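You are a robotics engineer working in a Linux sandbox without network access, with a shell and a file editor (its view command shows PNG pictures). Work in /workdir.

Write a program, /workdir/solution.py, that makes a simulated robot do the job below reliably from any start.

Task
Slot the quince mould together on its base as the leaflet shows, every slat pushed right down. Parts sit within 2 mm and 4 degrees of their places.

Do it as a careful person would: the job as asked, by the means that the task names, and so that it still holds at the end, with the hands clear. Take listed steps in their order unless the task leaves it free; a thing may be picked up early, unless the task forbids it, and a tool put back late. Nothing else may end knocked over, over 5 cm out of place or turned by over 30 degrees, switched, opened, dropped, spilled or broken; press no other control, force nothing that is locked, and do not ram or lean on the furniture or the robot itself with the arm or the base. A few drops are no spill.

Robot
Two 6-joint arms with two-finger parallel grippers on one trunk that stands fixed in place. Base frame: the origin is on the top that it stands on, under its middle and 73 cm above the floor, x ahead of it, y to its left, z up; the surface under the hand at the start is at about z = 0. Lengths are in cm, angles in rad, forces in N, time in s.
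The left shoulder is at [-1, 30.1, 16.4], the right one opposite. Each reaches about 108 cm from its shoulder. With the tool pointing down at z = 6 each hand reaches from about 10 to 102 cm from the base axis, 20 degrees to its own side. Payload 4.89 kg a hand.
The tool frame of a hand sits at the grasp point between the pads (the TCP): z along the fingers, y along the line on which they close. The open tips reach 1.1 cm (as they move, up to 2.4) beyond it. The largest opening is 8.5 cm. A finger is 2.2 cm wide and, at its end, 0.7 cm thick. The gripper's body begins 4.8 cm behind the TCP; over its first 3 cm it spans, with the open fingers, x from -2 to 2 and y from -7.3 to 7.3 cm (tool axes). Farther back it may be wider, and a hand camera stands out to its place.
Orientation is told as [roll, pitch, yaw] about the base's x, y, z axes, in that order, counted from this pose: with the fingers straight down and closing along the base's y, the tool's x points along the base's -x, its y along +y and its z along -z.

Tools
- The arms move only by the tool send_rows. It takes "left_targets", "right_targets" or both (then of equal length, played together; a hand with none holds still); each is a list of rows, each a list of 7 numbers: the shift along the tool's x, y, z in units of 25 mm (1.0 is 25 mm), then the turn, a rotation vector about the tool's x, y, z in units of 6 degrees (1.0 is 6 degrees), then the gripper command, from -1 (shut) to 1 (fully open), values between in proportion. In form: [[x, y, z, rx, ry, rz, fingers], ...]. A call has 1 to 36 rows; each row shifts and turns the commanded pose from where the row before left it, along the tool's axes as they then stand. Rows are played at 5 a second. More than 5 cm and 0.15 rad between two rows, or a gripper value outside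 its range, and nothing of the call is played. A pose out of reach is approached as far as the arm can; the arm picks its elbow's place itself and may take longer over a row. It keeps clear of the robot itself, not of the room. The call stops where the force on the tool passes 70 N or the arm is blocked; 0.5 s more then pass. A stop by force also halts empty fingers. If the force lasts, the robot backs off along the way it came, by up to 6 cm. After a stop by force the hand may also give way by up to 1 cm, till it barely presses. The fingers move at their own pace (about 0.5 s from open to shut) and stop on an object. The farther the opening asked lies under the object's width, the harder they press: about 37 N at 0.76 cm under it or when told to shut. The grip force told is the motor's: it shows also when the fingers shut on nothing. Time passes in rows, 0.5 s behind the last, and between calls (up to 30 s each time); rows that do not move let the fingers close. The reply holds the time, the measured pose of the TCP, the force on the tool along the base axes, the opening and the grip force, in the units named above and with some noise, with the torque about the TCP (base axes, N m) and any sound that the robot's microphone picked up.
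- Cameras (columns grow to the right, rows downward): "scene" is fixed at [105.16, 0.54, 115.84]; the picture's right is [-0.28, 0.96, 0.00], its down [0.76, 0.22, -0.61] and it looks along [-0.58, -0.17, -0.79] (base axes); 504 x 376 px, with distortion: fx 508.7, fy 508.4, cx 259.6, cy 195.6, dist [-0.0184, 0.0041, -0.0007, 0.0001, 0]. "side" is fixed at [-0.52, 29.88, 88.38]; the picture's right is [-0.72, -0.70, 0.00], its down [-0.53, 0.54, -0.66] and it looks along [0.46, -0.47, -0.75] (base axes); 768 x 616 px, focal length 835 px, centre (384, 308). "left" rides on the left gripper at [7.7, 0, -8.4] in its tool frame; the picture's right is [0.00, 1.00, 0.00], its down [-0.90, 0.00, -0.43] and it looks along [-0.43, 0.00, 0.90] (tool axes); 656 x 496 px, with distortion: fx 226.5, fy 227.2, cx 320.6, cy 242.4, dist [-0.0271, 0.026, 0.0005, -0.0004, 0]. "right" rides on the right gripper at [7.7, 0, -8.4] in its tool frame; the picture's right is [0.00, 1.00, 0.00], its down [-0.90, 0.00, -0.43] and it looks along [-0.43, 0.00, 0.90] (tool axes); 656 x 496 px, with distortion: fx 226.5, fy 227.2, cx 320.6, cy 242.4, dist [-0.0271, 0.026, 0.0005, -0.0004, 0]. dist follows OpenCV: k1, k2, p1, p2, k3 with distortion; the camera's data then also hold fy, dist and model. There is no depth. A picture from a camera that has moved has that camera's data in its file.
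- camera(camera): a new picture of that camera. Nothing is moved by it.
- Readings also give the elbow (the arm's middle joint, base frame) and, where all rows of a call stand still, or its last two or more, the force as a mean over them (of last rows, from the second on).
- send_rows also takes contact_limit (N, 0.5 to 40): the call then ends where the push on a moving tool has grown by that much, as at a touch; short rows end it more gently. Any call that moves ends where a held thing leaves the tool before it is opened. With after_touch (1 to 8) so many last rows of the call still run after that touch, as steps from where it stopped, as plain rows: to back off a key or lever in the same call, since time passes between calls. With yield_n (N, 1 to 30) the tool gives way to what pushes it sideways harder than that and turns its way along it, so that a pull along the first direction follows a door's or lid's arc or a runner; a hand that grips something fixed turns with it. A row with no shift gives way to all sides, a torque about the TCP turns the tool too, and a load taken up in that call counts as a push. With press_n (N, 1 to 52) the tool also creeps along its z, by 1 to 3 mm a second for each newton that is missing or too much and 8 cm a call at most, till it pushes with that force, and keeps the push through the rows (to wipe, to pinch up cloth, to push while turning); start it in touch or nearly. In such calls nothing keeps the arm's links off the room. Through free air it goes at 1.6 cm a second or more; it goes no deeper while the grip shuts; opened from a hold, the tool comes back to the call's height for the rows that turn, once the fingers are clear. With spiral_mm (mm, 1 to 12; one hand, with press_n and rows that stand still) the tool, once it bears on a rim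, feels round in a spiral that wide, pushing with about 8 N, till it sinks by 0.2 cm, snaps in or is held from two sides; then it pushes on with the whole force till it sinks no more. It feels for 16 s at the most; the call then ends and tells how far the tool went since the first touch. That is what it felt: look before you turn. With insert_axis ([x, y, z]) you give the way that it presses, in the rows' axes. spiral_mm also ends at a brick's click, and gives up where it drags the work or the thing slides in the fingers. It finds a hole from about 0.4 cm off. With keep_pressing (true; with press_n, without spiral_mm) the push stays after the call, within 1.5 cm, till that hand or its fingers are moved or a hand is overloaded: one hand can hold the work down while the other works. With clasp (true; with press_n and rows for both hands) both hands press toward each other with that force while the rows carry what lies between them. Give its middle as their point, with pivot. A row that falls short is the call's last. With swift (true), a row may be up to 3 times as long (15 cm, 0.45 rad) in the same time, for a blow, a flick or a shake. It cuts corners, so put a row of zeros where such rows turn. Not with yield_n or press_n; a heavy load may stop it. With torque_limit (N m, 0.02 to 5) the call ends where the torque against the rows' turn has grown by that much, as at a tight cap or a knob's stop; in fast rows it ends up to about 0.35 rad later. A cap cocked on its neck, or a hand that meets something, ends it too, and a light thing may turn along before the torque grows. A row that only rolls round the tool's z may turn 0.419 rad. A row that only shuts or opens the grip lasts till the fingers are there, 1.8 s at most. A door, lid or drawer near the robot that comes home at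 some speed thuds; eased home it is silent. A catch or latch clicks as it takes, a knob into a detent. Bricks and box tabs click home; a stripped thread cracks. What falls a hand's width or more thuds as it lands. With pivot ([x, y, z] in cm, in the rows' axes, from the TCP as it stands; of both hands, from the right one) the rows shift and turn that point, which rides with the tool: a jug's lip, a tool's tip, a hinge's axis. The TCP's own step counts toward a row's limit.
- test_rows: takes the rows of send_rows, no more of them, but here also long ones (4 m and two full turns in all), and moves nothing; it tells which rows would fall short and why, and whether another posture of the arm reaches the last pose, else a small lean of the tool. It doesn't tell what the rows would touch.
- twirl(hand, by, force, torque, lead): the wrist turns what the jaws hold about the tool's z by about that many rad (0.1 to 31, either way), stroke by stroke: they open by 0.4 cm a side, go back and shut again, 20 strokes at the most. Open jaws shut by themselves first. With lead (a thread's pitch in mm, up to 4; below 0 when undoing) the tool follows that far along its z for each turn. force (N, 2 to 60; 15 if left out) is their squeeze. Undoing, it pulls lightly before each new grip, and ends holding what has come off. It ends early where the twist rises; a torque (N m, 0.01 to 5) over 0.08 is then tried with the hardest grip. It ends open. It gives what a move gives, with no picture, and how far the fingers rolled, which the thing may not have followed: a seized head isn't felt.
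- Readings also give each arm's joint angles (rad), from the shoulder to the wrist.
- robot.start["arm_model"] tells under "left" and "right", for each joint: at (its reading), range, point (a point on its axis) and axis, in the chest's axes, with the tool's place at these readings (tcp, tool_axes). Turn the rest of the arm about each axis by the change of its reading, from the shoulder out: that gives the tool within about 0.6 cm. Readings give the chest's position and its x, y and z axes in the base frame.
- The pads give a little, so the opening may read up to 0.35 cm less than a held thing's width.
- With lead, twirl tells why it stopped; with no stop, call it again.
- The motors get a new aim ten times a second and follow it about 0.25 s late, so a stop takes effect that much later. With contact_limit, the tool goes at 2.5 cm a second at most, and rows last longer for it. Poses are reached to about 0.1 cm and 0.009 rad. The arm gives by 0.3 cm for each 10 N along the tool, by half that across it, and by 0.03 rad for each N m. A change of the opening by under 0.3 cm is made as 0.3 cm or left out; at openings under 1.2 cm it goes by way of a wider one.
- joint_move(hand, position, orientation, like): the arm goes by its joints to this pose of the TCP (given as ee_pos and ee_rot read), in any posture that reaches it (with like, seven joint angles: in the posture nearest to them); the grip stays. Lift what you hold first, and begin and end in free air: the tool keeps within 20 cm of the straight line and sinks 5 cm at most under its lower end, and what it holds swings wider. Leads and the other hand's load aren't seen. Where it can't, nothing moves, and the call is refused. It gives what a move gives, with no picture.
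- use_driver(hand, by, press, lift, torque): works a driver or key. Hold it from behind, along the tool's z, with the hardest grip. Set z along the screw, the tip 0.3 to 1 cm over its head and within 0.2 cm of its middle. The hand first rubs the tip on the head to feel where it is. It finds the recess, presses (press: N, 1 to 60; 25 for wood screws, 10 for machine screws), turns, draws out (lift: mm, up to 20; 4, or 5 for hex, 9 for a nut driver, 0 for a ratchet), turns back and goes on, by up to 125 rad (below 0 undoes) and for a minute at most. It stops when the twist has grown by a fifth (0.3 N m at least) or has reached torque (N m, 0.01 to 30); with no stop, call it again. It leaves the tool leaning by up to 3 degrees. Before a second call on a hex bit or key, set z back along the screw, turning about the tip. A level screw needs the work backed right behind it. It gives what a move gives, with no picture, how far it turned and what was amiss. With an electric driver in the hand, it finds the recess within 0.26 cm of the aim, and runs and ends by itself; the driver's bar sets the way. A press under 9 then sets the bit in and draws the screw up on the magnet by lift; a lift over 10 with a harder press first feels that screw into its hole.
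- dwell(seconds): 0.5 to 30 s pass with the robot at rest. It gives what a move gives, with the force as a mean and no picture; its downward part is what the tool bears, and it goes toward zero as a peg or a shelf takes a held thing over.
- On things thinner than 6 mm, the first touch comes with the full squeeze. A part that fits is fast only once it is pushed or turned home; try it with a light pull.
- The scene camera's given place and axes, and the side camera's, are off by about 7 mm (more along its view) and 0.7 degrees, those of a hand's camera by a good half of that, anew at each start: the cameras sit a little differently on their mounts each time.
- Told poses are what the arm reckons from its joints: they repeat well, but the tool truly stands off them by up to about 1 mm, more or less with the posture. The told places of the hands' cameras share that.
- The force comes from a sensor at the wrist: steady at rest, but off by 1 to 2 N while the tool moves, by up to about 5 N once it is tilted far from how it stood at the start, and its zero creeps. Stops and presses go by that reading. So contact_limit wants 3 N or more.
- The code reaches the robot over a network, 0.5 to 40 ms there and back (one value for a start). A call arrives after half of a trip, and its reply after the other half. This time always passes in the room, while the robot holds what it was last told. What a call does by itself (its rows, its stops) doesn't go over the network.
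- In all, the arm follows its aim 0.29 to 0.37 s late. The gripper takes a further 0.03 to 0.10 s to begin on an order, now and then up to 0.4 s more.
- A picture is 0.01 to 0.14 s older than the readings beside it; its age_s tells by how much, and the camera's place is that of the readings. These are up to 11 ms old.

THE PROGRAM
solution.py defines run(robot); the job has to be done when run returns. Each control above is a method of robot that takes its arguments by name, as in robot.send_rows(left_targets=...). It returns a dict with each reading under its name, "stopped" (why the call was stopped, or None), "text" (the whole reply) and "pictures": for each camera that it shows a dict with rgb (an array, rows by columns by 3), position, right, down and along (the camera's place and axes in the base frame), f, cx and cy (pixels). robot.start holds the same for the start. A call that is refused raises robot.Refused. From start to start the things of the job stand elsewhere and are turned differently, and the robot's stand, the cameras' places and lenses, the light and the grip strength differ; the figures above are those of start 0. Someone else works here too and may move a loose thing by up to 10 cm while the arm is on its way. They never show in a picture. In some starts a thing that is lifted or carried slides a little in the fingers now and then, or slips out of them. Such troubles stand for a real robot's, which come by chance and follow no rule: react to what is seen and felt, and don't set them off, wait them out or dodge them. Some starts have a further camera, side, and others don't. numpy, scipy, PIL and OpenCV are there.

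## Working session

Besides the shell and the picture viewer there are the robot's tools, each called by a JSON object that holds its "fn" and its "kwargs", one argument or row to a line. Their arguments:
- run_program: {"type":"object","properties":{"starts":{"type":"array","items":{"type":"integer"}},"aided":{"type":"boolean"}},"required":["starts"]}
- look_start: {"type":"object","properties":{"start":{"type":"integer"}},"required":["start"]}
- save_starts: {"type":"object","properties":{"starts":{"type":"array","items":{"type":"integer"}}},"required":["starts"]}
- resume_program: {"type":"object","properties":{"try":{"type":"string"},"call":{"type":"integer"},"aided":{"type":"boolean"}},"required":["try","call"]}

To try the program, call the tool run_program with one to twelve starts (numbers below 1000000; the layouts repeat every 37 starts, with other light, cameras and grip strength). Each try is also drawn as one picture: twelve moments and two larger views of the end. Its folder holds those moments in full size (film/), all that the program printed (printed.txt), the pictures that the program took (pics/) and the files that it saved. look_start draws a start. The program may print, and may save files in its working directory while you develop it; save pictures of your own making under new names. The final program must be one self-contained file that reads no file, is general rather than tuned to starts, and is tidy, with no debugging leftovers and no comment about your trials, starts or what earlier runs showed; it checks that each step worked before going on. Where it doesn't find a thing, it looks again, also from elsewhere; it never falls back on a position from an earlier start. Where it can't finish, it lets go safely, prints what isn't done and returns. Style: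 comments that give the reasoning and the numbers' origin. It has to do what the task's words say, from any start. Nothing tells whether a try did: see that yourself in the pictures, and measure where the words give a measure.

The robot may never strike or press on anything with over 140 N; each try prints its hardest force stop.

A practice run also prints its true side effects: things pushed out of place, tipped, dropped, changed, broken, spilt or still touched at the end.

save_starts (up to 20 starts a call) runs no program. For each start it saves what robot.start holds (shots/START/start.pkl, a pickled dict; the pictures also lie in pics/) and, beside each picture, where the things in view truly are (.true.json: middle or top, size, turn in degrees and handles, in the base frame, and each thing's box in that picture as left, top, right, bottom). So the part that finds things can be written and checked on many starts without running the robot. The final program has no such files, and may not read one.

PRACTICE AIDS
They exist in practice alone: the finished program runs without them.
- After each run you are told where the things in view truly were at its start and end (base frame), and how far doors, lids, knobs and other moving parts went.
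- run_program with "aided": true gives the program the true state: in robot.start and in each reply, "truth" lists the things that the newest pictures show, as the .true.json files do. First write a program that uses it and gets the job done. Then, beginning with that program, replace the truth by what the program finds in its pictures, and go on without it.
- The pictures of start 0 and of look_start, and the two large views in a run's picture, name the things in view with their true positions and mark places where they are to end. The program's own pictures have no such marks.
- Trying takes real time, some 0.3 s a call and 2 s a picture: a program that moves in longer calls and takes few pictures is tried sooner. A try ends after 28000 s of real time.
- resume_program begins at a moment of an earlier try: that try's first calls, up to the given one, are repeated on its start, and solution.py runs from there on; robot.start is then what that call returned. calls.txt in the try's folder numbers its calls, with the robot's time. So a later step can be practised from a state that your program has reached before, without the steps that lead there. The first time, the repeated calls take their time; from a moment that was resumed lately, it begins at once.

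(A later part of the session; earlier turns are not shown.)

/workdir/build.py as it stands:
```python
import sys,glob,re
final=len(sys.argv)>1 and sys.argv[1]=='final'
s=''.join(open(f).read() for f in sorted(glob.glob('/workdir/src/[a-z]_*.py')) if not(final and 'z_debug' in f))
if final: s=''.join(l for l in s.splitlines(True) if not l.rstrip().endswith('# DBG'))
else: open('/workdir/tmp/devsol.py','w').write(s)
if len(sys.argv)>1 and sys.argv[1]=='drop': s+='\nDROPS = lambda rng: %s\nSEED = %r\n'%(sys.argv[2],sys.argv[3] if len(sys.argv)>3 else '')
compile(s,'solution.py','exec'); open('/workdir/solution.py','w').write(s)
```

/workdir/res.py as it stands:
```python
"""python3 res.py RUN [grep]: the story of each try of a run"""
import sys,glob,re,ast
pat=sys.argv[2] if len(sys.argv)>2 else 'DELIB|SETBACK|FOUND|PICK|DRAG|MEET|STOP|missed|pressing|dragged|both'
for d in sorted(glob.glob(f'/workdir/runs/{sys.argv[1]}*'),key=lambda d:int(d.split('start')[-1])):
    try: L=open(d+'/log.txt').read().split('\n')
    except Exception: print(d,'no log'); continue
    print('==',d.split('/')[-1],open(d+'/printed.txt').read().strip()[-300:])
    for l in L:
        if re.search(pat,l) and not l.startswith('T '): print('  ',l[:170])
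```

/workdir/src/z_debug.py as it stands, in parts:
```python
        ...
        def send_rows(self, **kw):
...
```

{"fn": "run_program", "kwargs": {
  "starts": [0,6,1,2,3,4,7,8],
  "aided": true
}}

```text
start 0: the program ran to its end; ended at 762 s after 426 calls; force stops 0; side effects: none; picture: runs/021_start0/film.png
truly, at the start (base frame, cm): mould base middle [35.1, -8.9, 1.3], turned -87.0 degrees; side rail middle [32.6, 21.2, 3.4], turned 0.0 degrees; middle rail middle [32.6, 16.4, 3.4], turned 0.0 degrees; side rail middle [32.6, 11.6, 3.4], turned 0.0 degrees; end slat middle [34.3, -29.6, 3.1], turned 0.0 degrees; thin slat middle [34.4, -34.4, 3.1], turned 0.0 degrees; thin slat middle [34.4, -39.2, 3.1], turned 0.0 degrees; end slat middle [34.4, -44.0, 3.1], turned 0.0 degrees; mould leaflet middle [55.5, -10.0, 13.3], turned -90.0 degrees; rail holder middle [32.6, 16.4, 0.9], turned -90.0 degrees; slat holder middle [34.4, -36.8, 0.9], turned -90.0 degrees
truly, at the end (base frame, cm): mould base middle [35.1, -8.9, 1.3], turned -87.0 degrees; side rail middle [40.7, -8.6, 4.5], turned -87.0 degrees; middle rail middle [35.1, -8.9, 4.5], turned -87.0 degrees; side rail middle [29.5, -9.1, 4.5], turned -87.0 degrees; end slat middle [34.7, 0.5, 4.9], turned 3.0 degrees; thin slat middle [35.0, -5.8, 4.9], turned 3.0 degrees; thin slat middle [35.3, -12.0, 4.9], turned 3.0 degrees; end slat middle [35.6, -18.2, 4.9], turned 3.0 degrees; slat holder middle [34.4, -36.8, 0.9], turned -90.0 degrees

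start 6: the program ran to its end; ended at 647 s after 400 calls; force stops 0; side effects: none; picture: runs/021_start6/film.png
truly, at the start (base frame, cm): mould base middle [27.8, -9.1, 1.3], turned -124.0 degrees; side rail middle [32.6, 21.2, 3.4], turned 0.0 degrees; middle rail middle [32.6, 16.4, 3.4], turned 0.0 degrees; side rail middle [32.6, 11.6, 3.4], turned 0.0 degrees; end slat middle [32.7, -29.1, 3.1], turned -1.0 degrees; thin slat middle [32.6, -33.9, 3.1], turned -1.0 degrees; thin slat middle [32.5, -38.7, 3.1], turned -1.0 degrees; end slat middle [32.4, -43.5, 3.1], turned -1.0 degrees; mould leaflet middle [55.5, -20.7, 13.3], turned -89.0 degrees; slat holder middle [32.6, -36.3, 0.9], turned -91.0 degrees; rail holder middle [32.6, 16.4, 0.9], turned -90.0 degrees
truly, at the end (base frame, cm): mould base middle [27.8, -9.1, 1.3], turned -124.0 degrees; side rail middle [23.2, -6.0, 4.5], turned 56.0 degrees; middle rail middle [27.8, -9.1, 4.5], turned 56.0 degrees; side rail middle [32.4, -12.3, 4.5], turned 56.0 degrees; end slat middle [22.5, -16.8, 4.9], turned -34.0 degrees; thin slat middle [26.0, -11.7, 4.9], turned -34.0 degrees; thin slat middle [29.5, -6.6, 4.9], turned -34.0 degrees; end slat middle [33.0, -1.5, 4.9], turned -34.0 degrees; mould leaflet middle [55.5, -20.7, 13.3], turned -89.0 degrees; slat holder middle [32.6, -36.2, 0.9], turned -91.0 degrees

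start 1: the program ran to its end; ended at 529 s after 330 calls; force stops 0; side effects: none; picture: runs/021_start1/film.png
truly, at the start (base frame, cm): mould base middle [34.0, -6.6, 1.3], turned -82.0 degrees; side rail middle [32.6, 21.2, 3.4], turned 0.0 degrees; middle rail middle [32.6, 16.4, 3.4], turned 0.0 degrees; side rail middle [32.6, 11.6, 3.4], turned 0.0 degrees; end slat middle [32.4, -28.1, 3.1], turned 11.0 degrees; thin slat middle [33.3, -32.8, 3.1], turned 11.0 degrees; thin slat middle [34.2, -37.5, 3.1], turned 11.0 degrees; end slat middle [35.1, -42.3, 3.1], turned 11.0 degrees; mould leaflet middle [56.2, -12.1, 13.3], turned -91.0 degrees; slat holder middle [33.8, -35.2, 0.9], turned -79.0 degrees; spinner crank middle [105.0, 7.6, 20.9], turned to -0.0 degrees (shut 0.0, open 360.0); rail holder middle [32.6, 16.4, 0.9], turned -90.0 degrees; spinner lid middle [105.0, 3.2, 15.7], turned to -0.0 degrees (shut 0.0, open 100.0)
truly, at the end (base frame, cm): mould base middle [34.0, -6.6, 1.3], turned -82.0 degrees; side rail middle [39.6, -5.8, 4.5], turned -82.0 degrees; middle rail middle [34.0, -6.5, 4.5], turned -82.0 degrees; side rail middle [28.5, -7.3, 4.5], turned -82.0 degrees; end slat middle [32.8, 2.7, 4.9], turned 8.0 degrees; thin slat middle [33.6, -3.4, 4.9], turned 8.0 degrees; thin slat middle [34.4, -9.6, 4.9], turned 8.0 degrees; end slat middle [35.2, -15.8, 4.9], turned 8.0 degrees; slat holder middle [33.8, -35.2, 0.9], turned -79.0 degrees
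truly, parts that move: spinner crank turns from 0 (shut) to 360 (open) degrees: -0 at the start, -0 to -0 on the way, -0 at the end; spinner lid turns from 0 (shut) to 100 (open) degrees: -0 at the start, -0 to -0 on the way, -0 at the end

start 2: the program ran to its end; ended at 455 s after 295 calls; force stops 0; side effects: none; picture: runs/021_start2/film.png
truly, at the start (base frame, cm): mould base middle [34.3, -6.3, 1.3], turned -89.0 degrees; side rail middle [32.6, 21.2, 3.4], turned 0.0 degrees; middle rail middle [32.6, 16.4, 3.4], turned 0.0 degrees; side rail middle [32.6, 11.6, 3.4], turned 0.0 degrees; end slat middle [33.4, -27.7, 3.1], turned -10.0 degrees; thin slat middle [32.6, -32.4, 3.1], turned -10.0 degrees; thin slat middle [31.8, -37.2, 3.1], turned -10.0 degrees; end slat middle [31.0, -41.9, 3.1], turned -10.0 degrees; mould leaflet middle [55.7, -9.3, 13.3], turned -90.0 degrees; slat holder middle [32.2, -34.8, 0.9], turned -100.0 degrees; spinner crank middle [105.0, 7.6, 20.9], turned to -0.0 degrees (shut 0.0, open 360.0); rail holder middle [32.6, 16.4, 0.9], turned -90.0 degrees; spinner lid middle [105.0, 3.2, 15.7], turned to -0.0 degrees (shut 0.0, open 100.0); spinner basket middle [105.0, 3.0, 8.2], turned to 0.0 degrees (shut 0.0, open 360.0); salad spinner middle [105.0, 2.2, 9.5], turned 180.0 degrees
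truly, at the end (base frame, cm): mould base middle [34.3, -6.2, 1.3], turned -89.0 degrees; side rail middle [39.9, -6.2, 4.5], turned -89.0 degrees; middle rail middle [34.3, -6.2, 4.5], turned -89.0 degrees; side rail middle [28.7, -6.3, 4.5], turned -89.0 degrees; end slat middle [34.2, 3.1, 4.9], turned 1.0 degrees; thin slat middle [34.3, -3.1, 4.9], turned 1.0 degrees; thin slat middle [34.4, -9.3, 4.9], turned 1.0 degrees; end slat middle [34.4, -15.5, 4.9], turned 1.0 degrees; slat holder middle [32.2, -34.8, 0.9], turned -100.0 degrees
truly, parts that move: spinner crank turns from 0 (shut) to 360 (open) degrees: -0 at the start, -0 to -0 on the way, -0 at the end; spinner lid turns from 0 (shut) to 100 (open) degrees: -0 at the start, -0 to -0 on the way, -0 at the end; spinner basket turns from 0 (shut) to 360 (open) degrees: 0 at the start, 0 to 0 on the way, 0 at the end

start 3: the program ran to its end; ended at 440 s after 287 calls; force stops 0; side effects: none; picture: runs/021_start3/film.png
truly, at the start (base frame, cm): mould base middle [33.7, -8.5, 1.3], turned 69.0 degrees; side rail middle [37.1, 21.4, 3.4], turned 1.0 degrees; middle rail middle [37.2, 16.6, 3.4], turned 1.0 degrees; side rail middle [37.4, 11.8, 3.4], turned 1.0 degrees; end slat middle [37.1, -28.6, 3.1], turned 3.0 degrees; thin slat middle [37.4, -33.4, 3.1], turned 3.0 degrees; thin slat middle [37.6, -38.1, 3.1], turned 3.0 degrees; end slat middle [37.9, -42.9, 3.1], turned 3.0 degrees; mould leaflet middle [61.3, -8.5, 13.3], turned -89.0 degrees; slat holder middle [37.5, -35.7, 0.9], turned -87.0 degrees; rail holder middle [37.2, 16.6, 0.9], turned -89.0 degrees
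truly, at the end (base frame, cm): mould base middle [33.7, -8.6, 1.3], turned 69.0 degrees; side rail middle [28.4, -6.6, 4.5], turned 69.0 degrees; middle rail middle [33.6, -8.6, 4.5], turned 69.0 degrees; side rail middle [38.9, -10.6, 4.5], turned 69.0 degrees; end slat middle [30.3, -17.3, 4.9], turned -21.0 degrees; thin slat middle [32.5, -11.5, 4.9], turned -21.0 degrees; thin slat middle [34.7, -5.7, 4.9], turned -21.0 degrees; end slat middle [37.0, 0.1, 4.9], turned -21.0 degrees; slat holder middle [37.5, -35.7, 0.9], turned -87.0 degrees

start 4: the program ran to its end; ended at 405 s after 279 calls; force stops 0; side effects: none; picture: runs/021_start4/film.png
truly, at the start (base frame, cm): mould base middle [28.5, -5.3, 1.3], turned -17.0 degrees; side rail middle [32.6, 21.2, 3.4], turned 0.0 degrees; middle rail middle [32.6, 16.4, 3.4], turned 0.0 degrees; side rail middle [32.6, 11.6, 3.4], turned 0.0 degrees; end slat middle [34.7, -29.0, 3.1], turned 3.0 degrees; thin slat middle [35.0, -33.8, 3.1], turned 3.0 degrees; thin slat middle [35.2, -38.6, 3.1], turned 3.0 degrees; end slat middle [35.5, -43.4, 3.1], turned 3.0 degrees; mould leaflet middle [55.9, -12.0, 13.3], turned -89.0 degrees; slat holder middle [35.1, -36.2, 0.9], turned -87.0 degrees; rail holder middle [32.6, 16.4, 0.9], turned -90.0 degrees
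truly, at the end (base frame, cm): mould base middle [28.4, -5.3, 1.3], turned -17.0 degrees; side rail middle [30.1, 0.0, 4.5], turned -17.0 degrees; middle rail middle [28.4, -5.3, 4.5], turned -17.0 degrees; side rail middle [26.8, -10.7, 4.5], turned -17.0 degrees; end slat middle [19.6, -2.6, 4.9], turned 73.0 degrees; thin slat middle [25.5, -4.4, 4.9], turned 73.0 degrees; thin slat middle [31.4, -6.2, 4.9], turned 73.0 degrees; end slat middle [37.4, -8.0, 4.9], turned 73.0 degrees; slat holder middle [35.1, -36.2, 0.9], turned -87.0 degrees

start 7: the program ran to its end; ended at 458 s after 291 calls; force stops 1, the hardest at 70 N; side effects: none; picture: runs/021_start7/film.png
truly, at the start (base frame, cm): mould base middle [33.4, -7.2, 1.3], turned -98.0 degrees; side rail middle [32.6, 21.2, 3.4], turned 0.0 degrees; middle rail middle [32.6, 16.4, 3.4], turned 0.0 degrees; side rail middle [32.6, 11.6, 3.4], turned 0.0 degrees; end slat middle [34.5, -29.5, 3.1], turned 4.0 degrees; thin slat middle [34.8, -34.3, 3.1], turned 4.0 degrees; thin slat middle [35.2, -39.1, 3.1], turned 4.0 degrees; end slat middle [35.5, -43.8, 3.1], turned 4.0 degrees; mould leaflet middle [56.3, -8.7, 13.3], turned -91.0 degrees; slat holder middle [35.0, -36.7, 0.9], turned -86.0 degrees; rail holder middle [32.6, 16.4, 0.9], turned -90.0 degrees
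truly, at the end (base frame, cm): mould base middle [33.4, -7.3, 1.3], turned -98.0 degrees; side rail middle [27.9, -6.5, 4.5], turned 82.0 degrees; middle rail middle [33.4, -7.3, 4.5], turned 82.0 degrees; side rail middle [39.0, -8.0, 4.5], turned 82.0 degrees; end slat middle [32.2, -16.5, 4.9], turned -8.0 degrees; thin slat middle [33.0, -10.4, 4.9], turned -8.0 degrees; thin slat middle [33.8, -4.2, 4.9], turned -8.0 degrees; end slat middle [34.7, 2.0, 4.9], turned -8.0 degrees; slat holder middle [35.0, -36.6, 0.9], turned -86.0 degrees

start 8: the program ran to its end; ended at 549 s after 372 calls; force stops 0; side effects: none; picture: runs/021_start8/film.png
truly, at the start (base frame, cm): mould base middle [24.2, -9.1, 1.3], turned -127.0 degrees; side rail middle [27.3, 21.1, 3.4], turned 1.0 degrees; middle rail middle [27.3, 16.3, 3.4], turned 1.0 degrees; side rail middle [27.4, 11.5, 3.4], turned 1.0 degrees; end slat middle [27.6, -29.1, 3.1], turned -2.0 degrees; thin slat middle [27.5, -33.9, 3.1], turned -2.0 degrees; thin slat middle [27.3, -38.7, 3.1], turned -2.0 degrees; end slat middle [27.2, -43.5, 3.1], turned -2.0 degrees; mould leaflet middle [51.4, -9.9, 13.3], turned -91.0 degrees; rail holder middle [27.3, 16.3, 0.9], turned -89.0 degrees; slat holder middle [27.4, -36.3, 0.9], turned -92.0 degrees
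truly, at the end (base frame, cm): mould base middle [24.1, -9.2, 1.3], turned -128.0 degrees; side rail middle [19.7, -5.8, 4.5], turned 52.0 degrees; middle rail middle [24.1, -9.2, 4.5], turned 52.0 degrees; side rail middle [28.5, -12.6, 4.5], turned 52.0 degrees; end slat middle [18.4, -16.6, 4.9], turned -37.0 degrees; thin slat middle [22.2, -11.7, 4.9], turned -38.0 degrees; thin slat middle [26.0, -6.7, 4.9], turned -38.0 degrees; end slat middle [29.7, -1.8, 4.9], turned -38.0 degrees; slat holder middle [27.4, -36.7, 0.9], turned -93.0 degrees
```

```bash
cd /workdir; python3 res.py 021 | cut -c1-165 | head -120
```

```text
== 021_start0 
   DELIBERATE DROP at row 7 of 16
   STOP 68.4 deliberate
   SETBACK Setback('the middle rail slipped out of the fingers')
   FOUND middle rail [15, 16, 17, 18, 19, 20] (32.88 6.34 1.38 | 58.5 0.1 2.5) 0.107
   DRAG left (32.88 6.49 4.04 | 0.0 0.0 2.5) [-2.498 -0.109  0.   ]
     pressing [-0.8  0.7  6.2] (32.88 6.49 4.14 | 0.0 0.0 2.5)
     dragged [ 0.4  0.2 -0.2] (30.38 6.38 4.14 | 0.0 0.0 2.5)
   FOUND middle rail [21, 22, 23, 24, 25, 26] (32.43 6.34 1.17 | 67.1 -0.2 2.2) 0.121
   DRAG left (32.42 6.46 3.85 | 0.0 0.0 2.2) [-2.498 -0.095  0.   ]
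     pressing [-1.2  3.9  6.3] (32.42 6.46 3.65 | 0.0 0.0 2.2)
     dragged [0.  0.7 0.6] (29.93 6.36 3.65 | 0.0 0.0 2.2)
   FOUND middle rail [27, 28, 29, 30, 31, 32] (32.65 13.54 3.19 | 74.6 0.4 0.6) 0.009
   FOUND middle rail [33, 34, 35, 36, 37, 38] (32.30 6.50 0.72 | 79.0 -0.1 2.6) 0.11
   FOUND middle rail [39, 40, 41, 42, 43, 44] (32.34 6.48 0.72 | -77.5 0.0 -177.8) 0.135
   DRAG left (32.34 6.55 3.42 | 0.0 0.0 2.2) [-2.498 -0.098  0.   ]
     pressing [-1.2  0.8  6.4] (32.34 6.55 2.77 | 0.0 0.0 2.2)
     dragged [2.6 0.4 7.3] (29.84 6.45 2.77 | 0.0 0.0 2.2)
   FOUND middle rail [45, 46, 47, 48, 49, 50] (29.91 6.50 0.20 | -89.5 -0.0 -177.4) 0.144
   DRAG left (29.91 6.50 2.90 | 0.0 0.0 2.6) [-4.995 -0.224  0.   ]
     pressing [-1.5  1.7  8.8] (29.91 6.50 2.70 | 0.0 0.0 2.6)
     dragged [2.6 0.9 7.3] (24.91 6.28 2.70 | 0.0 0.0 2.6)
   FOUND middle rail [51, 52, 53, 54, 55, 56] (25.10 6.29 0.16 | -90.0 0.1 -177.4) 0.171
   PICK left roll -1 (-7.30 1.96 -2.60 | -90.0 0.0 0.0) at (17.81 5.95 2.11 | -0.0 -0.1 2.6) 7.0 1.8
   MEET left (20.70 1.39 26.39 | -45.0 0.0 0.0) taker roll 0 (0.00 0.00 -0.67 | 0.0 0.0 0.0) (28.00 -1.37 26.37 | 45.0 0.0 0.0)
     both [-0.1 -2.  -0.3] [-0.2 -0.5  2.4]
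== 021_start1 
   STOP 101.1 stopped in row 4 (left hand): the held thing left the tool; the commanded pose is now the measured one
   SETBACK Setback('the first side rail slipped out of the fingers')
   FOUND first side rail [22, 23, 24, 25, 26, 27] (32.60 11.65 3.37 | 0.9 0.0 -0.1) 0.07
   PICK left roll 0 (0.00 0.00 -0.66 | 0.0 0.0 0.0) at (32.60 11.62 5.31 | 0.9 0.0 -0.1) 2.8 -0.06
   DELIBERATE DROP at row 6 of 15
   STOP 227.6 deliberate
   SETBACK Setback('the second side rail slipped out of the fingers')
   FOUND second side rail [41, 42, 43, 44, 45, 46] (32.95 10.81 2.80 | 86.7 -2.1 -23.1) 0.184
   PICK left roll -1 (-6.20 1.61 -2.60 | -90.0 0.0 0.0) at (27.23 13.35 4.18 | -3.3 -2.1 -23.1) 7.0 1.73
   MEET left (21.80 1.14 26.14 | -45.0 0.0 0.0) taker roll 0 (0.00 0.00 -0.66 | 0.0 0.0 0.0) (28.00 -1.37 26.37 | 45.0 0.0 0.0)
     both [-0.5  2.5  1.1] [ 1.3 -3.7  0.5]
== 021_start2 
   DELIBERATE DROP at row 10 of 13
   STOP 211.4 deliberate
   SETBACK Setback('the second thin slat slipped out of the fingers')
   FOUND second thin slat [44, 45, 46, 47, 48, 49] (34.84 -13.51 7.35 | 88.0 0.1 177.9) 0.14
   PICK right roll 1 (-3.60 -0.58 -2.25 | 90.0 0.0 0.0) at (31.24 -13.39 7.93 | 2.0 -0.1 -2.1) 6.3 1.05
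   MEET right (24.40 -0.41 25.41 | 45.0 0.0 0.0) taker roll 0 (2.60 0.00 -0.47 | 0.0 0.0 0.0) (30.60 1.26 26.26 | -45.0 0.0 0.0)
     both [-0.8  2.5 -1.3] [-0.7 -2.5  3.2]
== 021_start3 
   DELIBERATE DROP at row 11 of 16
   STOP 268.4 deliberate
   SETBACK Setback('the second end slat slipped out of the fingers')
   FOUND second end slat [55, 56, 57, 58, 59, 60] (37.68 -11.93 7.64 | 90.5 -0.1 127.6) 0.202
   PICK right roll 1 (-2.60 -1.73 -2.25 | 90.0 0.0 0.0) at (36.11 -9.87 9.38 | -0.5 0.1 -52.4) 6.3 1.71
   MEET right (25.40 -1.22 26.22 | 45.0 0.0 0.0) taker roll 0 (2.60 0.00 -0.46 | 0.0 0.0 0.0) (30.60 1.27 26.27 | -45.0 0.0 0.0)
     both [ 0.4 -1.2 -1.9] [-3.5  2.2  1.1]
== 021_start4 
   DELIBERATE DROP at row 4 of 15
   STOP 238.2 deliberate
   SETBACK Setback('the first end slat slipped out of the fingers')
   FOUND first end slat [51, 52, 53, 54, 55, 56] (34.66 -29.05 3.08 | 0.3 -0.1 -177.0) 0.098
   PICK right roll 0 (2.60 0.00 -0.46 | 0.0 0.0 0.0) at (37.26 -28.91 4.87 | -0.3 0.1 3.0) 2.8 -0.14
== 021_start6 
   DELIBERATE DROP at row 4 of 13
   STOP 218.3 deliberate
   SETBACK Setback('the second thin slat slipped out of the fingers')
   FOUND second thin slat [48, 49, 50, 51, 52, 53] (32.92 -40.46 2.04 | -90.1 -0.1 178.8) 0.084
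   FOUND second thin slat [54, 55, 56, 57, 58, 59] (32.92 -40.47 2.06 | 91.2 -0.1 -1.2) 0.07
   DRAG right (32.92 -40.46 4.74 | 0.0 0.0 -1.2) [0.054 2.499 0.   ]
     pressing [-2.   0.8  5.4] (32.92 -40.46 4.69 | 0.0 0.0 -1.2)
     dragged [-1.1 -2.8  5.2] (32.98 -37.96 4.69 | 0.0 0.0 -1.2)
   FOUND second thin slat [60, 61, 62, 63, 64, 65] (33.05 -38.23 2.06 | 89.2 -0.0 0.8) 0.142
   PICK left roll -1 (-2.60 2.08 -2.25 | -90.0 0.0 0.0) at (30.45 -38.23 4.14 | -0.8 -0.0 0.8) 5.2 2.42
     missed 0.0 4.5
   SETBACK Setback('the fingers missed the second thin slat')
   FOUND second thin slat [67, 68, 69, 70, 71, 72] (33.25 -39.98 2.07 | 91.2 0.0 3.1) 0.082
   DRAG right (33.25 -39.99 4.77 | 0.0 0.0 3.1) [-0.135  2.496  0.   ]
     pressing [-2.1  0.6  5.7] (33.25 -39.99 4.72 | 0.0 0.0 3.1)
     dragged [ 0.3 -2.4  4.5] (33.12 -37.49 4.72 | 0.0 0.0 3.1)
   FOUND second thin slat [73, 74, 75, 76, 77, 78] (33.09 -37.52 2.02 | 88.9 -0.1 1.7) 0.157
   PICK left roll -1 (-3.60 2.08 -2.25 | -90.0 0.0 0.0) at (29.49 -37.59 4.10 | -1.1 -0.1 1.7) 6.3 1.9
   MEET left (24.40 1.47 26.47 | -45.0 0.0 0.0) taker roll 0 (2.60 0.00 -0.47 | 0.0 0.0 0.0) (30.60 -1.26 26.26 | 45.0 0.0 0.0)
     both [-0.2 -2.2  0.2] [ 0.5  1.6 -2.3]
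== 021_start7 
   DELIBERATE DROP at row 11 of 14
   STOP 218.3 deliberate
   SETBACK Setback('the second thin slat slipped out of the fingers')
   FOUND second thin slat [44, 45, 46, 47, 48, 49] (35.84 -11.25 7.39 | -88.7 0.0 -0.2) 0.17
   PICK right roll 1 (-2.60 -2.08 -2.25 | 90.0 0.0 0.0) at (33.24 -11.29 9.47 | 1.3 0.0 -0.2) 6.3 1.62
   MEET right (25.40 -1.47 26.47 | 45.0 0.0 0.0) taker roll 0 (2.60 0.00 -0.47 | 0.0 0.0 0.0) (30.60 1.26 26.26 | -45.0 0.0 0.0)
     both [ 1.6  0.6 -1.2] [-0.3  0.3 -0.3]
   STOP 423.3 stopped in row 13 (right hand): the force on the tool passed its limit at 70 N (the readings are from after th
== 021_start8 
   SETBACK Setback("the far end of the middle rail met the groove's rim")
   DELIBERATE DROP at row 7 of 11
   STOP 202.4 deliberate
   SETBACK Setback('the first thin slat slipped out of the fingers')
   FOUND first thin slat [44, 45, 46, 47, 48, 49] (27.50 -21.37 4.28 | -89.6 32.2 -37.7) 0.133
   PICK right roll 1 (-2.60 -1.28 -2.25 | 90.0 0.0 0.0) at (26.30 -20.45 6.75 | 0.4 32.2 -37.7) 6.3 1.82
   MEET right (25.40 -0.91 25.91 | 45.0 0.0 0.0) taker roll 0 (2.60 0.00 -0.47 | 0.0 0.0 0.0) (30.60 1.26 26.26 | -45.0 0.0 0.0)
     both [-0.6 -1.3  1.4] [2.2 1.1 3.4]
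   FOUND first side rail [59, 60, 61, 62, 63, 64] (28.22 -12.38 4.53 | 14.2 0.1 -127.5) 0.059
   PICK right roll 0 (0.00 0.00 0.04 | 0.0 0.0 0.0) at (27.70 -11.99 7.09 | -14.2 -0.1 52.5) 2.8 0.45
```

```bash
cd /workdir && grep -v "^ spot\|^ grasp" runs/021_start7/log.txt | cut -c1-150 | tail -32; echo; grep -E " 4[0-3][0-9]\.[0-9] s" runs/021_start7/calls.txt | tr '\n' ';' | cut -c1-900; echo; for f in runs/021*/log.txt; do echo -n "$f: "; grep -E "^  down|pushed" $f | awk '{printf "%s ", ($1=="down")?$2:"p"$3}'; echo; done
```

```text
T 72 401.9 hand (37.86 -43.54 4.73 | 0.3 0.1 3.6) [('mould base', [33.4, -7.3, 1.3], -98.0, 0), ('side rail', [27.9, -6.6, 4.5], 82.0, 0), ('middle ra
T 73 408.3 hand (37.06 1.64 14.89 | 0.4 0.5 -7.8) [('mould base', [33.4, -7.3, 1.3], -98.0, 0), ('side rail', [27.9, -6.6, 4.5], 82.0, 0), ('middle ra
 err [-0.006  0.016  2.997] [ 0.002  0.006 -0.004]
T 74 410.2 hand (37.12 1.58 11.86 | 0.4 0.5 -7.8) [('mould base', [33.4, -7.3, 1.3], -98.0, 0), ('side rail', [27.9, -6.6, 4.5], 82.0, 0), ('middle ra
 err [ 0.068 -0.018 -0.055] [ 0.002  0.006 -0.002]
  down 0.0
T 75 418.8 hand (37.06 1.66 12.01 | 0.5 0.4 -7.8) [('mould base', [33.4, -7.3, 1.3], -98.0, 0), ('side rail', [27.9, -6.5, 4.5], 82.0, 0), ('middle ra
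NOTE 423.3 stops so far 1, the hardest at 70 N
STOP 423.3 stopped in row 13 (right hand): the force on the tool passed its limit at 70 N (the readings are from after th
  pushed 12 0.04 [0.7 0.4 2.3]
NOTE 424.7 stops so far 1, the hardest at 70 N
NOTE 430.0 stops so far 1, the hardest at 70 N
NOTE 435.7 stops so far 1, the hardest at 70 N
T 76 435.7 hand (33.84 -17.11 17.11 | -0.3 -0.2 0.0) [('mould base', [33.4, -7.3, 1.3], -98.0, 0), ('side rail', [27.9, -6.5, 4.5], 82.0, 0), ('middle
NOTE 439.1 stops so far 1, the hardest at 70 N
T 77 439.1 hand (40.52 -4.51 17.11 | -0.1 0.3 79.9) [('mould base', [33.4, -7.3, 1.3], -98.0, 0), ('side rail', [27.9, -6.5, 4.5], 82.0, 0), ('middle 
NOTE 441.5 stops so far 1, the hardest at 70 N
T 78 441.5 hand (36.17 -5.17 17.10 | -0.3 0.2 40.1) [('mould base', [33.4, -7.3, 1.3], -98.0, 0), ('side rail', [27.9, -6.5, 4.5], 82.0, 0), ('middle 
NOTE 444.9 stops so far 1, the hardest at 70 N
T 79 444.9 hand (36.21 -9.10 17.08 | 0.1 -0.1 -40.1) [('mould base', [33.4, -7.3, 1.3], -98.0, 0), ('side rail', [27.9, -6.5, 4.5], 82.0, 0), ('middle
NOTE 447.2 stops so far 1, the hardest at 70 N
T 80 447.2 hand (40.59 -9.78 17.08 | 0.0 0.0 -79.9) [('mould base', [33.4, -7.3, 1.3], -98.0, 0), ('side rail', [27.9, -6.5, 4.5], 82.0, 0), ('middle 
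NOTE 450.6 stops so far 1, the hardest at 70 N
T 81 450.6 hand (33.96 2.90 17.07 | 0.0 0.0 0.1) [('mould base', [33.4, -7.3, 1.3], -98.0, 0), ('side rail', [27.9, -6.5, 4.5], 82.0, 0), ('middle rai
SEATED? middle rail [76, 77, 78, 79, 80, 81] [0.021 0.039 0.047] 0.59 813
SEATED? first side rail [76, 77, 78, 79, 80, 81] [0.037 0.061 0.085] 0.73 893
SEATED? second side rail [76, 77, 78, 79, 80, 81] [0.076 0.042 0.027] 0.69 910
SEATED? first thin slat [76, 77, 78, 79, 80, 81] [0.029 0.048 0.025] 0.83 554
SEATED? second thin slat [76, 77, 78, 79, 80, 81] [0.019 0.053 0.046] 0.89 570
SEATED? first end slat [76, 77, 78, 79, 80, 81] [0.001 0.071 0.025] 0.84 580
SEATED? second end slat [76, 77, 78, 79, 80, 81] [0.004 0.127 0.054] 0.94 639
NOTE 458.3 stops so far 1, the hardest at 70 N

255 400.2 s send_rows;256 400.3 s camera;257 401.9 s send_rows;258 401.9 s camera;259 404.2 s send_rows;260 404.2 s test_rows;261 408.3 s send_rows;262 408.3 s camera;263 410.2 s send_rows;264 410.3 s camera;265 415.5 s send_rows;266 417.1 s send_rows;267 418.8 s send_rows;268 418.8 s camera;269 420.1 s send_rows;270 423.3 s send_rows;271 424.7 s send_rows;272 430.0 s send_rows;273 430.0 s test_rows;274 435.7 s send_rows;275 435.7 s camera;276 435.8 s test_rows;277 439.1 s send_rows;278 439.1 s camera;279 439.2 s test_rows;

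runs/021_start0/log.txt: 0.02 0.03 0.03 -0.08 p0.09 -0.01 p0.1 -0.08 p0.15 -0.05 p0.11 
runs/021_start1/log.txt: 0.07 0.02 0.0 -0.06 p0.06 -0.06 p0.03 -0.0 p0.01 -0.02 p0.04 
runs/021_start2/log.txt: 0.04 0.0 0.02 -0.07 p0.13 0.05 p0.01 0.0 p0.15 -0.05 p0.14 
runs/021_start3/log.txt: 0.01 0.01 0.02 0.07 p0.09 -0.01 p0.1 0.09 p0.17 0.02 p0.07 
runs/021_start4/log.txt: 0.06 0.05 0.05 -0.06 p0.08 -0.01 p0.08 0.1 p0.06 0.0 p0.08 
runs/021_start6/log.txt: 0.04 0.02 0.11 -0.04 p0.12 -0.12 p0.1 -0.02 p0.13 -0.01 p0.1 
runs/021_start7/log.txt: 0.04 0.09 0.05 -0.03 p0.02 0.14 p0.06 0.0 p0.01 0.0 p0.04 
runs/021_start8/log.txt: 0.07 0.05 0.04 0.05 -0.16 p-0.02 -0.06 p0.1 -0.02 p0.09 0.0 p0.1 
```

View /workdir/runs/021_start7/film.png

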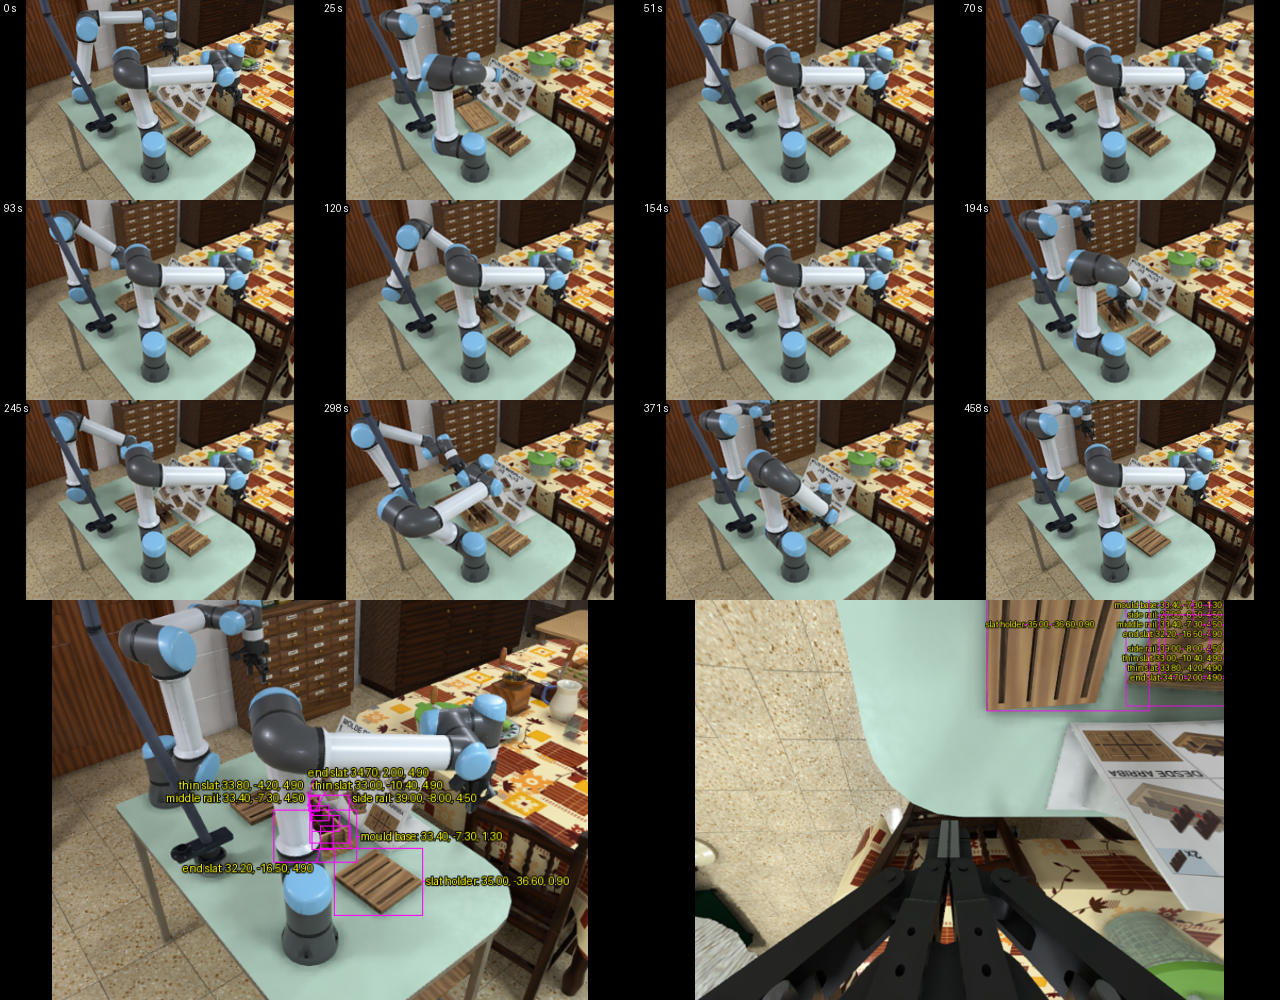

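```bash
cd /workdir && cat > solution.py <<'E'
import numpy as np
from scipy.spatial.transform import Rotation
FLIP=np.diag([-1.,1,-1])
def run(robot):
    r=robot.start
    print(r["stopped"]); print([l for l in r["text"].split("\n") if not l.startswith(("left","chest"))])
    def rows(d,n,g=-1):
        R=Rotation.from_euler("xyz",r["right_ee_rot"]).as_matrix()
        return [[*map(float,FLIP@R.T@np.array(d)/n/2.5),0,0,0,g]]*n
    z=r["right_ee_pos"][2]
    for k in range(6):
        r=robot.send_rows(right_targets=rows((0,0,z+2.5-r["right_ee_pos"][2]),2)+rows((0,0,0),1))
        r=robot.send_rows(right_targets=rows((0,0,-3.1),13),contact_limit=12); print(r["right_ee_pos"],r["right_wrist_force"],(r["stopped"] or "")[:90])
E
```

```text
(no output)
```

{"fn": "resume_program", "kwargs": {
  "try": "021_start7",
  "call": 270
}}

```text
start 7: the program ran to its end; ended at 452 s after 12 calls; force stops 1, the hardest at 70 N; side effects: quince slat is still touched; picture: runs/022_start7/film.png
truly, at the start (base frame, cm): mould base middle [33.4, -7.2, 1.3], turned -98.0 degrees; side rail middle [32.6, 21.2, 3.4], turned 0.0 degrees; middle rail middle [32.6, 16.4, 3.4], turned 0.0 degrees; side rail middle [32.6, 11.6, 3.4], turned 0.0 degrees; end slat middle [34.5, -29.5, 3.1], turned 4.0 degrees; thin slat middle [34.8, -34.3, 3.1], turned 4.0 degrees; thin slat middle [35.2, -39.1, 3.1], turned 4.0 degrees; end slat middle [35.5, -43.8, 3.1], turned 4.0 degrees; mould leaflet middle [56.3, -8.7, 13.3], turned -91.0 degrees; slat holder middle [35.0, -36.7, 0.9], turned -86.0 degrees; rail holder middle [32.6, 16.4, 0.9], turned -90.0 degrees
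truly, at the end (base frame, cm): mould base middle [33.4, -7.3, 1.3], turned -98.0 degrees; side rail middle [27.9, -6.5, 4.5], turned 82.0 degrees; middle rail middle [33.4, -7.2, 4.5], turned 82.0 degrees; side rail middle [39.0, -8.0, 4.5], turned 82.0 degrees; end slat middle [32.2, -16.5, 4.9], turned -8.0 degrees; thin slat middle [33.0, -10.3, 4.9], turned -8.0 degrees; thin slat middle [33.8, -4.2, 4.9], turned -8.0 degrees; end slat middle [34.7, 2.1, 4.8], turned -8.0 degrees; rail holder middle [32.6, 16.4, 0.9], turned -90.0 degrees; mould leaflet middle [56.3, -8.7, 13.3], turned -91.0 degrees; slat holder middle [35.0, -36.6, 0.9], turned -86.0 degrees
stopped in row 13 (right hand): the force on the tool passed its limit at 70 N (the readings are from after the stop); the commanded pose is now the measured one
['clock: 423.3', 'right_ee_pos: [34.63, 1.9, 9.45]', 'right_ee_rot: [0.004, 0.0, -0.136]', 'right_wrist_force: [0.7, 0.4, 2.3]', 'right_ft_torque: [-0.03, 0.11, 0.01]', 'right_grip_width: 0.0', 'right_grasp_force: 28.5', 'right_joint angles: [0.733, 0.23, 0.0, 2.004, 2.238, 1.569, 0.869]', 'right_elbow: [12.7, -35.0, 57.8]', "right joints allow a turn about the tool's z of: [2.094, -3.84]", 'stops so far: 1, the hardest at 70 N', 'stopped in row 13 (right hand): the force on the tool passed its limit at 70 N (the readings are from after the stop); the commanded pose is now the measured one']
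[34.6, 1.89, 9.43] [0.4, -0.4, 1.5] stopped in row 13 (right hand): the force on the tool changed by as much as was asked; the
[34.64, 1.95, 9.43] [1.5, -0.5, 1.1] stopped in row 13 (right hand): the force on the tool changed by as much as was asked; the
[34.62, 1.97, 9.41] [1.2, 0.0, 1.5] stopped in row 13 (right hand): the force on the tool changed by as much as was asked; the
[34.61, 1.99, 9.43] [0.0, -0.8, 0.3] stopped in row 13 (right hand): the force on the tool changed by as much as was asked; the
[34.63, 1.99, 9.41] [0.5, 0.1, 0.6] stopped in row 13 (right hand): the force on the tool changed by as much as was asked; the
[34.63, 2.0, 9.41] [-2.5, -2.3, 6.3] stopped in row 13 (right hand): the force on the tool changed by as much as was asked; the
```

```bash
cd /workdir && python3 build.py && grep -E "^T (65|66|67|78|79) " runs/021_start6/log.txt | python3 -c "
import sys,re
for l in sys.stdin: print(l[:60], re.findall(r\"\('thin slat'.*?\)\",l))
"; grep -n -B14 -A12 "far end" runs/021_start8/log.txt | grep -v "^[0-9]*-T \|NOTE" | cut -c1-140; grep -E "^T (1[4-9]) " runs/021_start8/log.txt | cut -c1-190; python3 dbg.py 2 1 021_start6:66,79
```

```text
T 65 324.4 hand (33.65 -30.20 17.03 | -0.1 0.1 0.2) [('mould ["('thin slat', [26.0, -11.7, 4.9], -34.0, 0)", "('thin slat', [33.0, -38.3, 2.1], 1.0, 90)"]
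T 66 351.2 hand (30.89 -38.22 8.39 | -0.9 0.2 1.3) [('mould  ["('thin slat', [26.0, -11.7, 4.9], -34.0, 0)", "('thin slat', [33.0, -38.3, 2.1], 1.0, 90)"]
T 67 371.2 hand (31.18 -48.27 17.06 | -0.1 0.1 0.2) [('mould ["('thin slat', [26.0, -11.7, 4.9], -34.0, 0)", "('thin slat', [33.2, -40.1, 2.1], 3.0, 90)"]
T 78 437.1 hand (33.92 -29.74 16.98 | -0.2 0.3 0.0) [('mould ["('thin slat', [26.0, -11.7, 4.9], -34.0, 0)", "('thin slat', [33.1, -37.6, 2.1], 2.0, 90)"]
T 79 465.4 hand (29.72 -37.58 8.29 | -1.2 0.0 1.9) [('mould  ["('thin slat', [26.0, -11.7, 4.9], -34.0, 0)", "('thin slat', [33.1, -37.6, 2.1], 2.0, 90)"]
41- spot 15 base (24.22 -8.92 2.60 | -0.1 -0.1 52.5) 1.0 685
42- err [0.337 0.087 6.457] [0.004 0.003 0.   ]
44- grasp 16 (0.02 0.10 0.71 | 0.2 0.0 0.2) 0.63 w 0.6
45- spot 16 base (24.17 -8.91 2.63 | -0.1 -0.2 52.5) 0.95 523
46- err [ 0.041 -0.12  -0.03 ] [0.004 0.002 0.002]
48- grasp 17 (0.02 0.10 0.72 | 0.2 0.0 0.2) 0.67 w 0.6
49- spot 17 base (24.18 -8.92 2.62 | -0.1 -0.3 52.5) 1.0 496
50- err [0.016 0.009 0.004] [0.004 0.002 0.002]
51-  load [-0.5  0.2  0.1] -0.1
52-  slid [-0.1  1.4 -0.7] 1.1
53-  slid [2.1 4.3 0.6] 4.7
54-  load [1.8 4.1 2.8] 4.3
55:SETBACK Setback("the far end of the middle rail met the groove's rim")
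57- grasp 18 (0.02 0.10 0.72 | 0.2 0.0 0.2) 0.74 w 0.6
58- spot 18 base (24.17 -8.97 2.61 | -0.1 -0.1 52.5) 1.0 717
59- err [0.316 0.    6.534] [ 0.    -0.001  0.002]
61- grasp 19 (0.02 0.10 0.72 | 0.2 -0.0 0.2) 0.73 w 0.6
62- spot 19 base (24.14 -8.96 2.62 | -0.1 -0.3 52.6) 0.97 497
63- err [ 0.027 -0.043  0.006] [-0.    -0.002  0.003]
65- grasp 20 (0.02 0.10 0.72 | 0.2 0.0 0.2) 0.7 w 0.6
66- spot 20 base (24.14 -8.96 2.62 | -0.2 -0.2 52.6) 0.98 511
67- err [-0.011 -0.055  0.051] [-0.    -0.001  0.003]
T 14 64.6 hand (27.27 16.49 5.35 | 0.2 -0.1 0.5) [('mould base', [24.2, -9.1, 1.3], -127.0, 0), ('side rail', [27.3, 21.1, 3.4], 1.0, 0), ('middle rail', [27.3, 16.3, 3.4], 1.0, 0), ('side r
T 15 69.7 hand (24.32 -8.87 14.43 | 0.0 -2.5 52.5) [('mould base', [24.2, -9.1, 1.3], -127.0, 0), ('side rail', [27.3, 21.1, 3.4], 1.0, 0), ('middle rail', [24.4, -8.9, 12.5], 53.0, 2), ('si
T 16 71.9 hand (24.45 -8.93 7.98 | -0.1 -2.5 52.5) [('mould base', [24.2, -9.1, 1.3], -127.0, 0), ('side rail', [27.3, 21.1, 3.4], 1.0, 0), ('middle rail', [24.5, -9.0, 6.0], 53.0, 2), ('sid
T 17 73.8 hand (24.28 -8.88 8.00 | 0.0 -2.5 52.5) [('mould base', [24.2, -9.1, 1.3], -127.0, 0), ('side rail', [27.3, 21.1, 3.4], 1.0, 0), ('middle rail', [24.4, -8.9, 6.1], 53.0, 2), ('side
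T 18 89.2 hand (24.30 -8.98 14.56 | -0.3 -2.6 52.5) [('mould base', [24.2, -9.2, 1.3], -127.0, 0), ('side rail', [27.3, 21.1, 3.4], 1.0, 0), ('middle rail', [24.4, -9.0, 12.6], 53.0, 2), ('s
T 19 91.4 hand (24.27 -8.98 8.04 | -0.3 -2.6 52.5) [('mould base', [24.2, -9.2, 1.3], -127.0, 0), ('side rail', [27.3, 21.1, 3.4], 1.0, 0), ('middle rail', [24.4, -9.0, 6.1], 53.0, 2), ('sid
```

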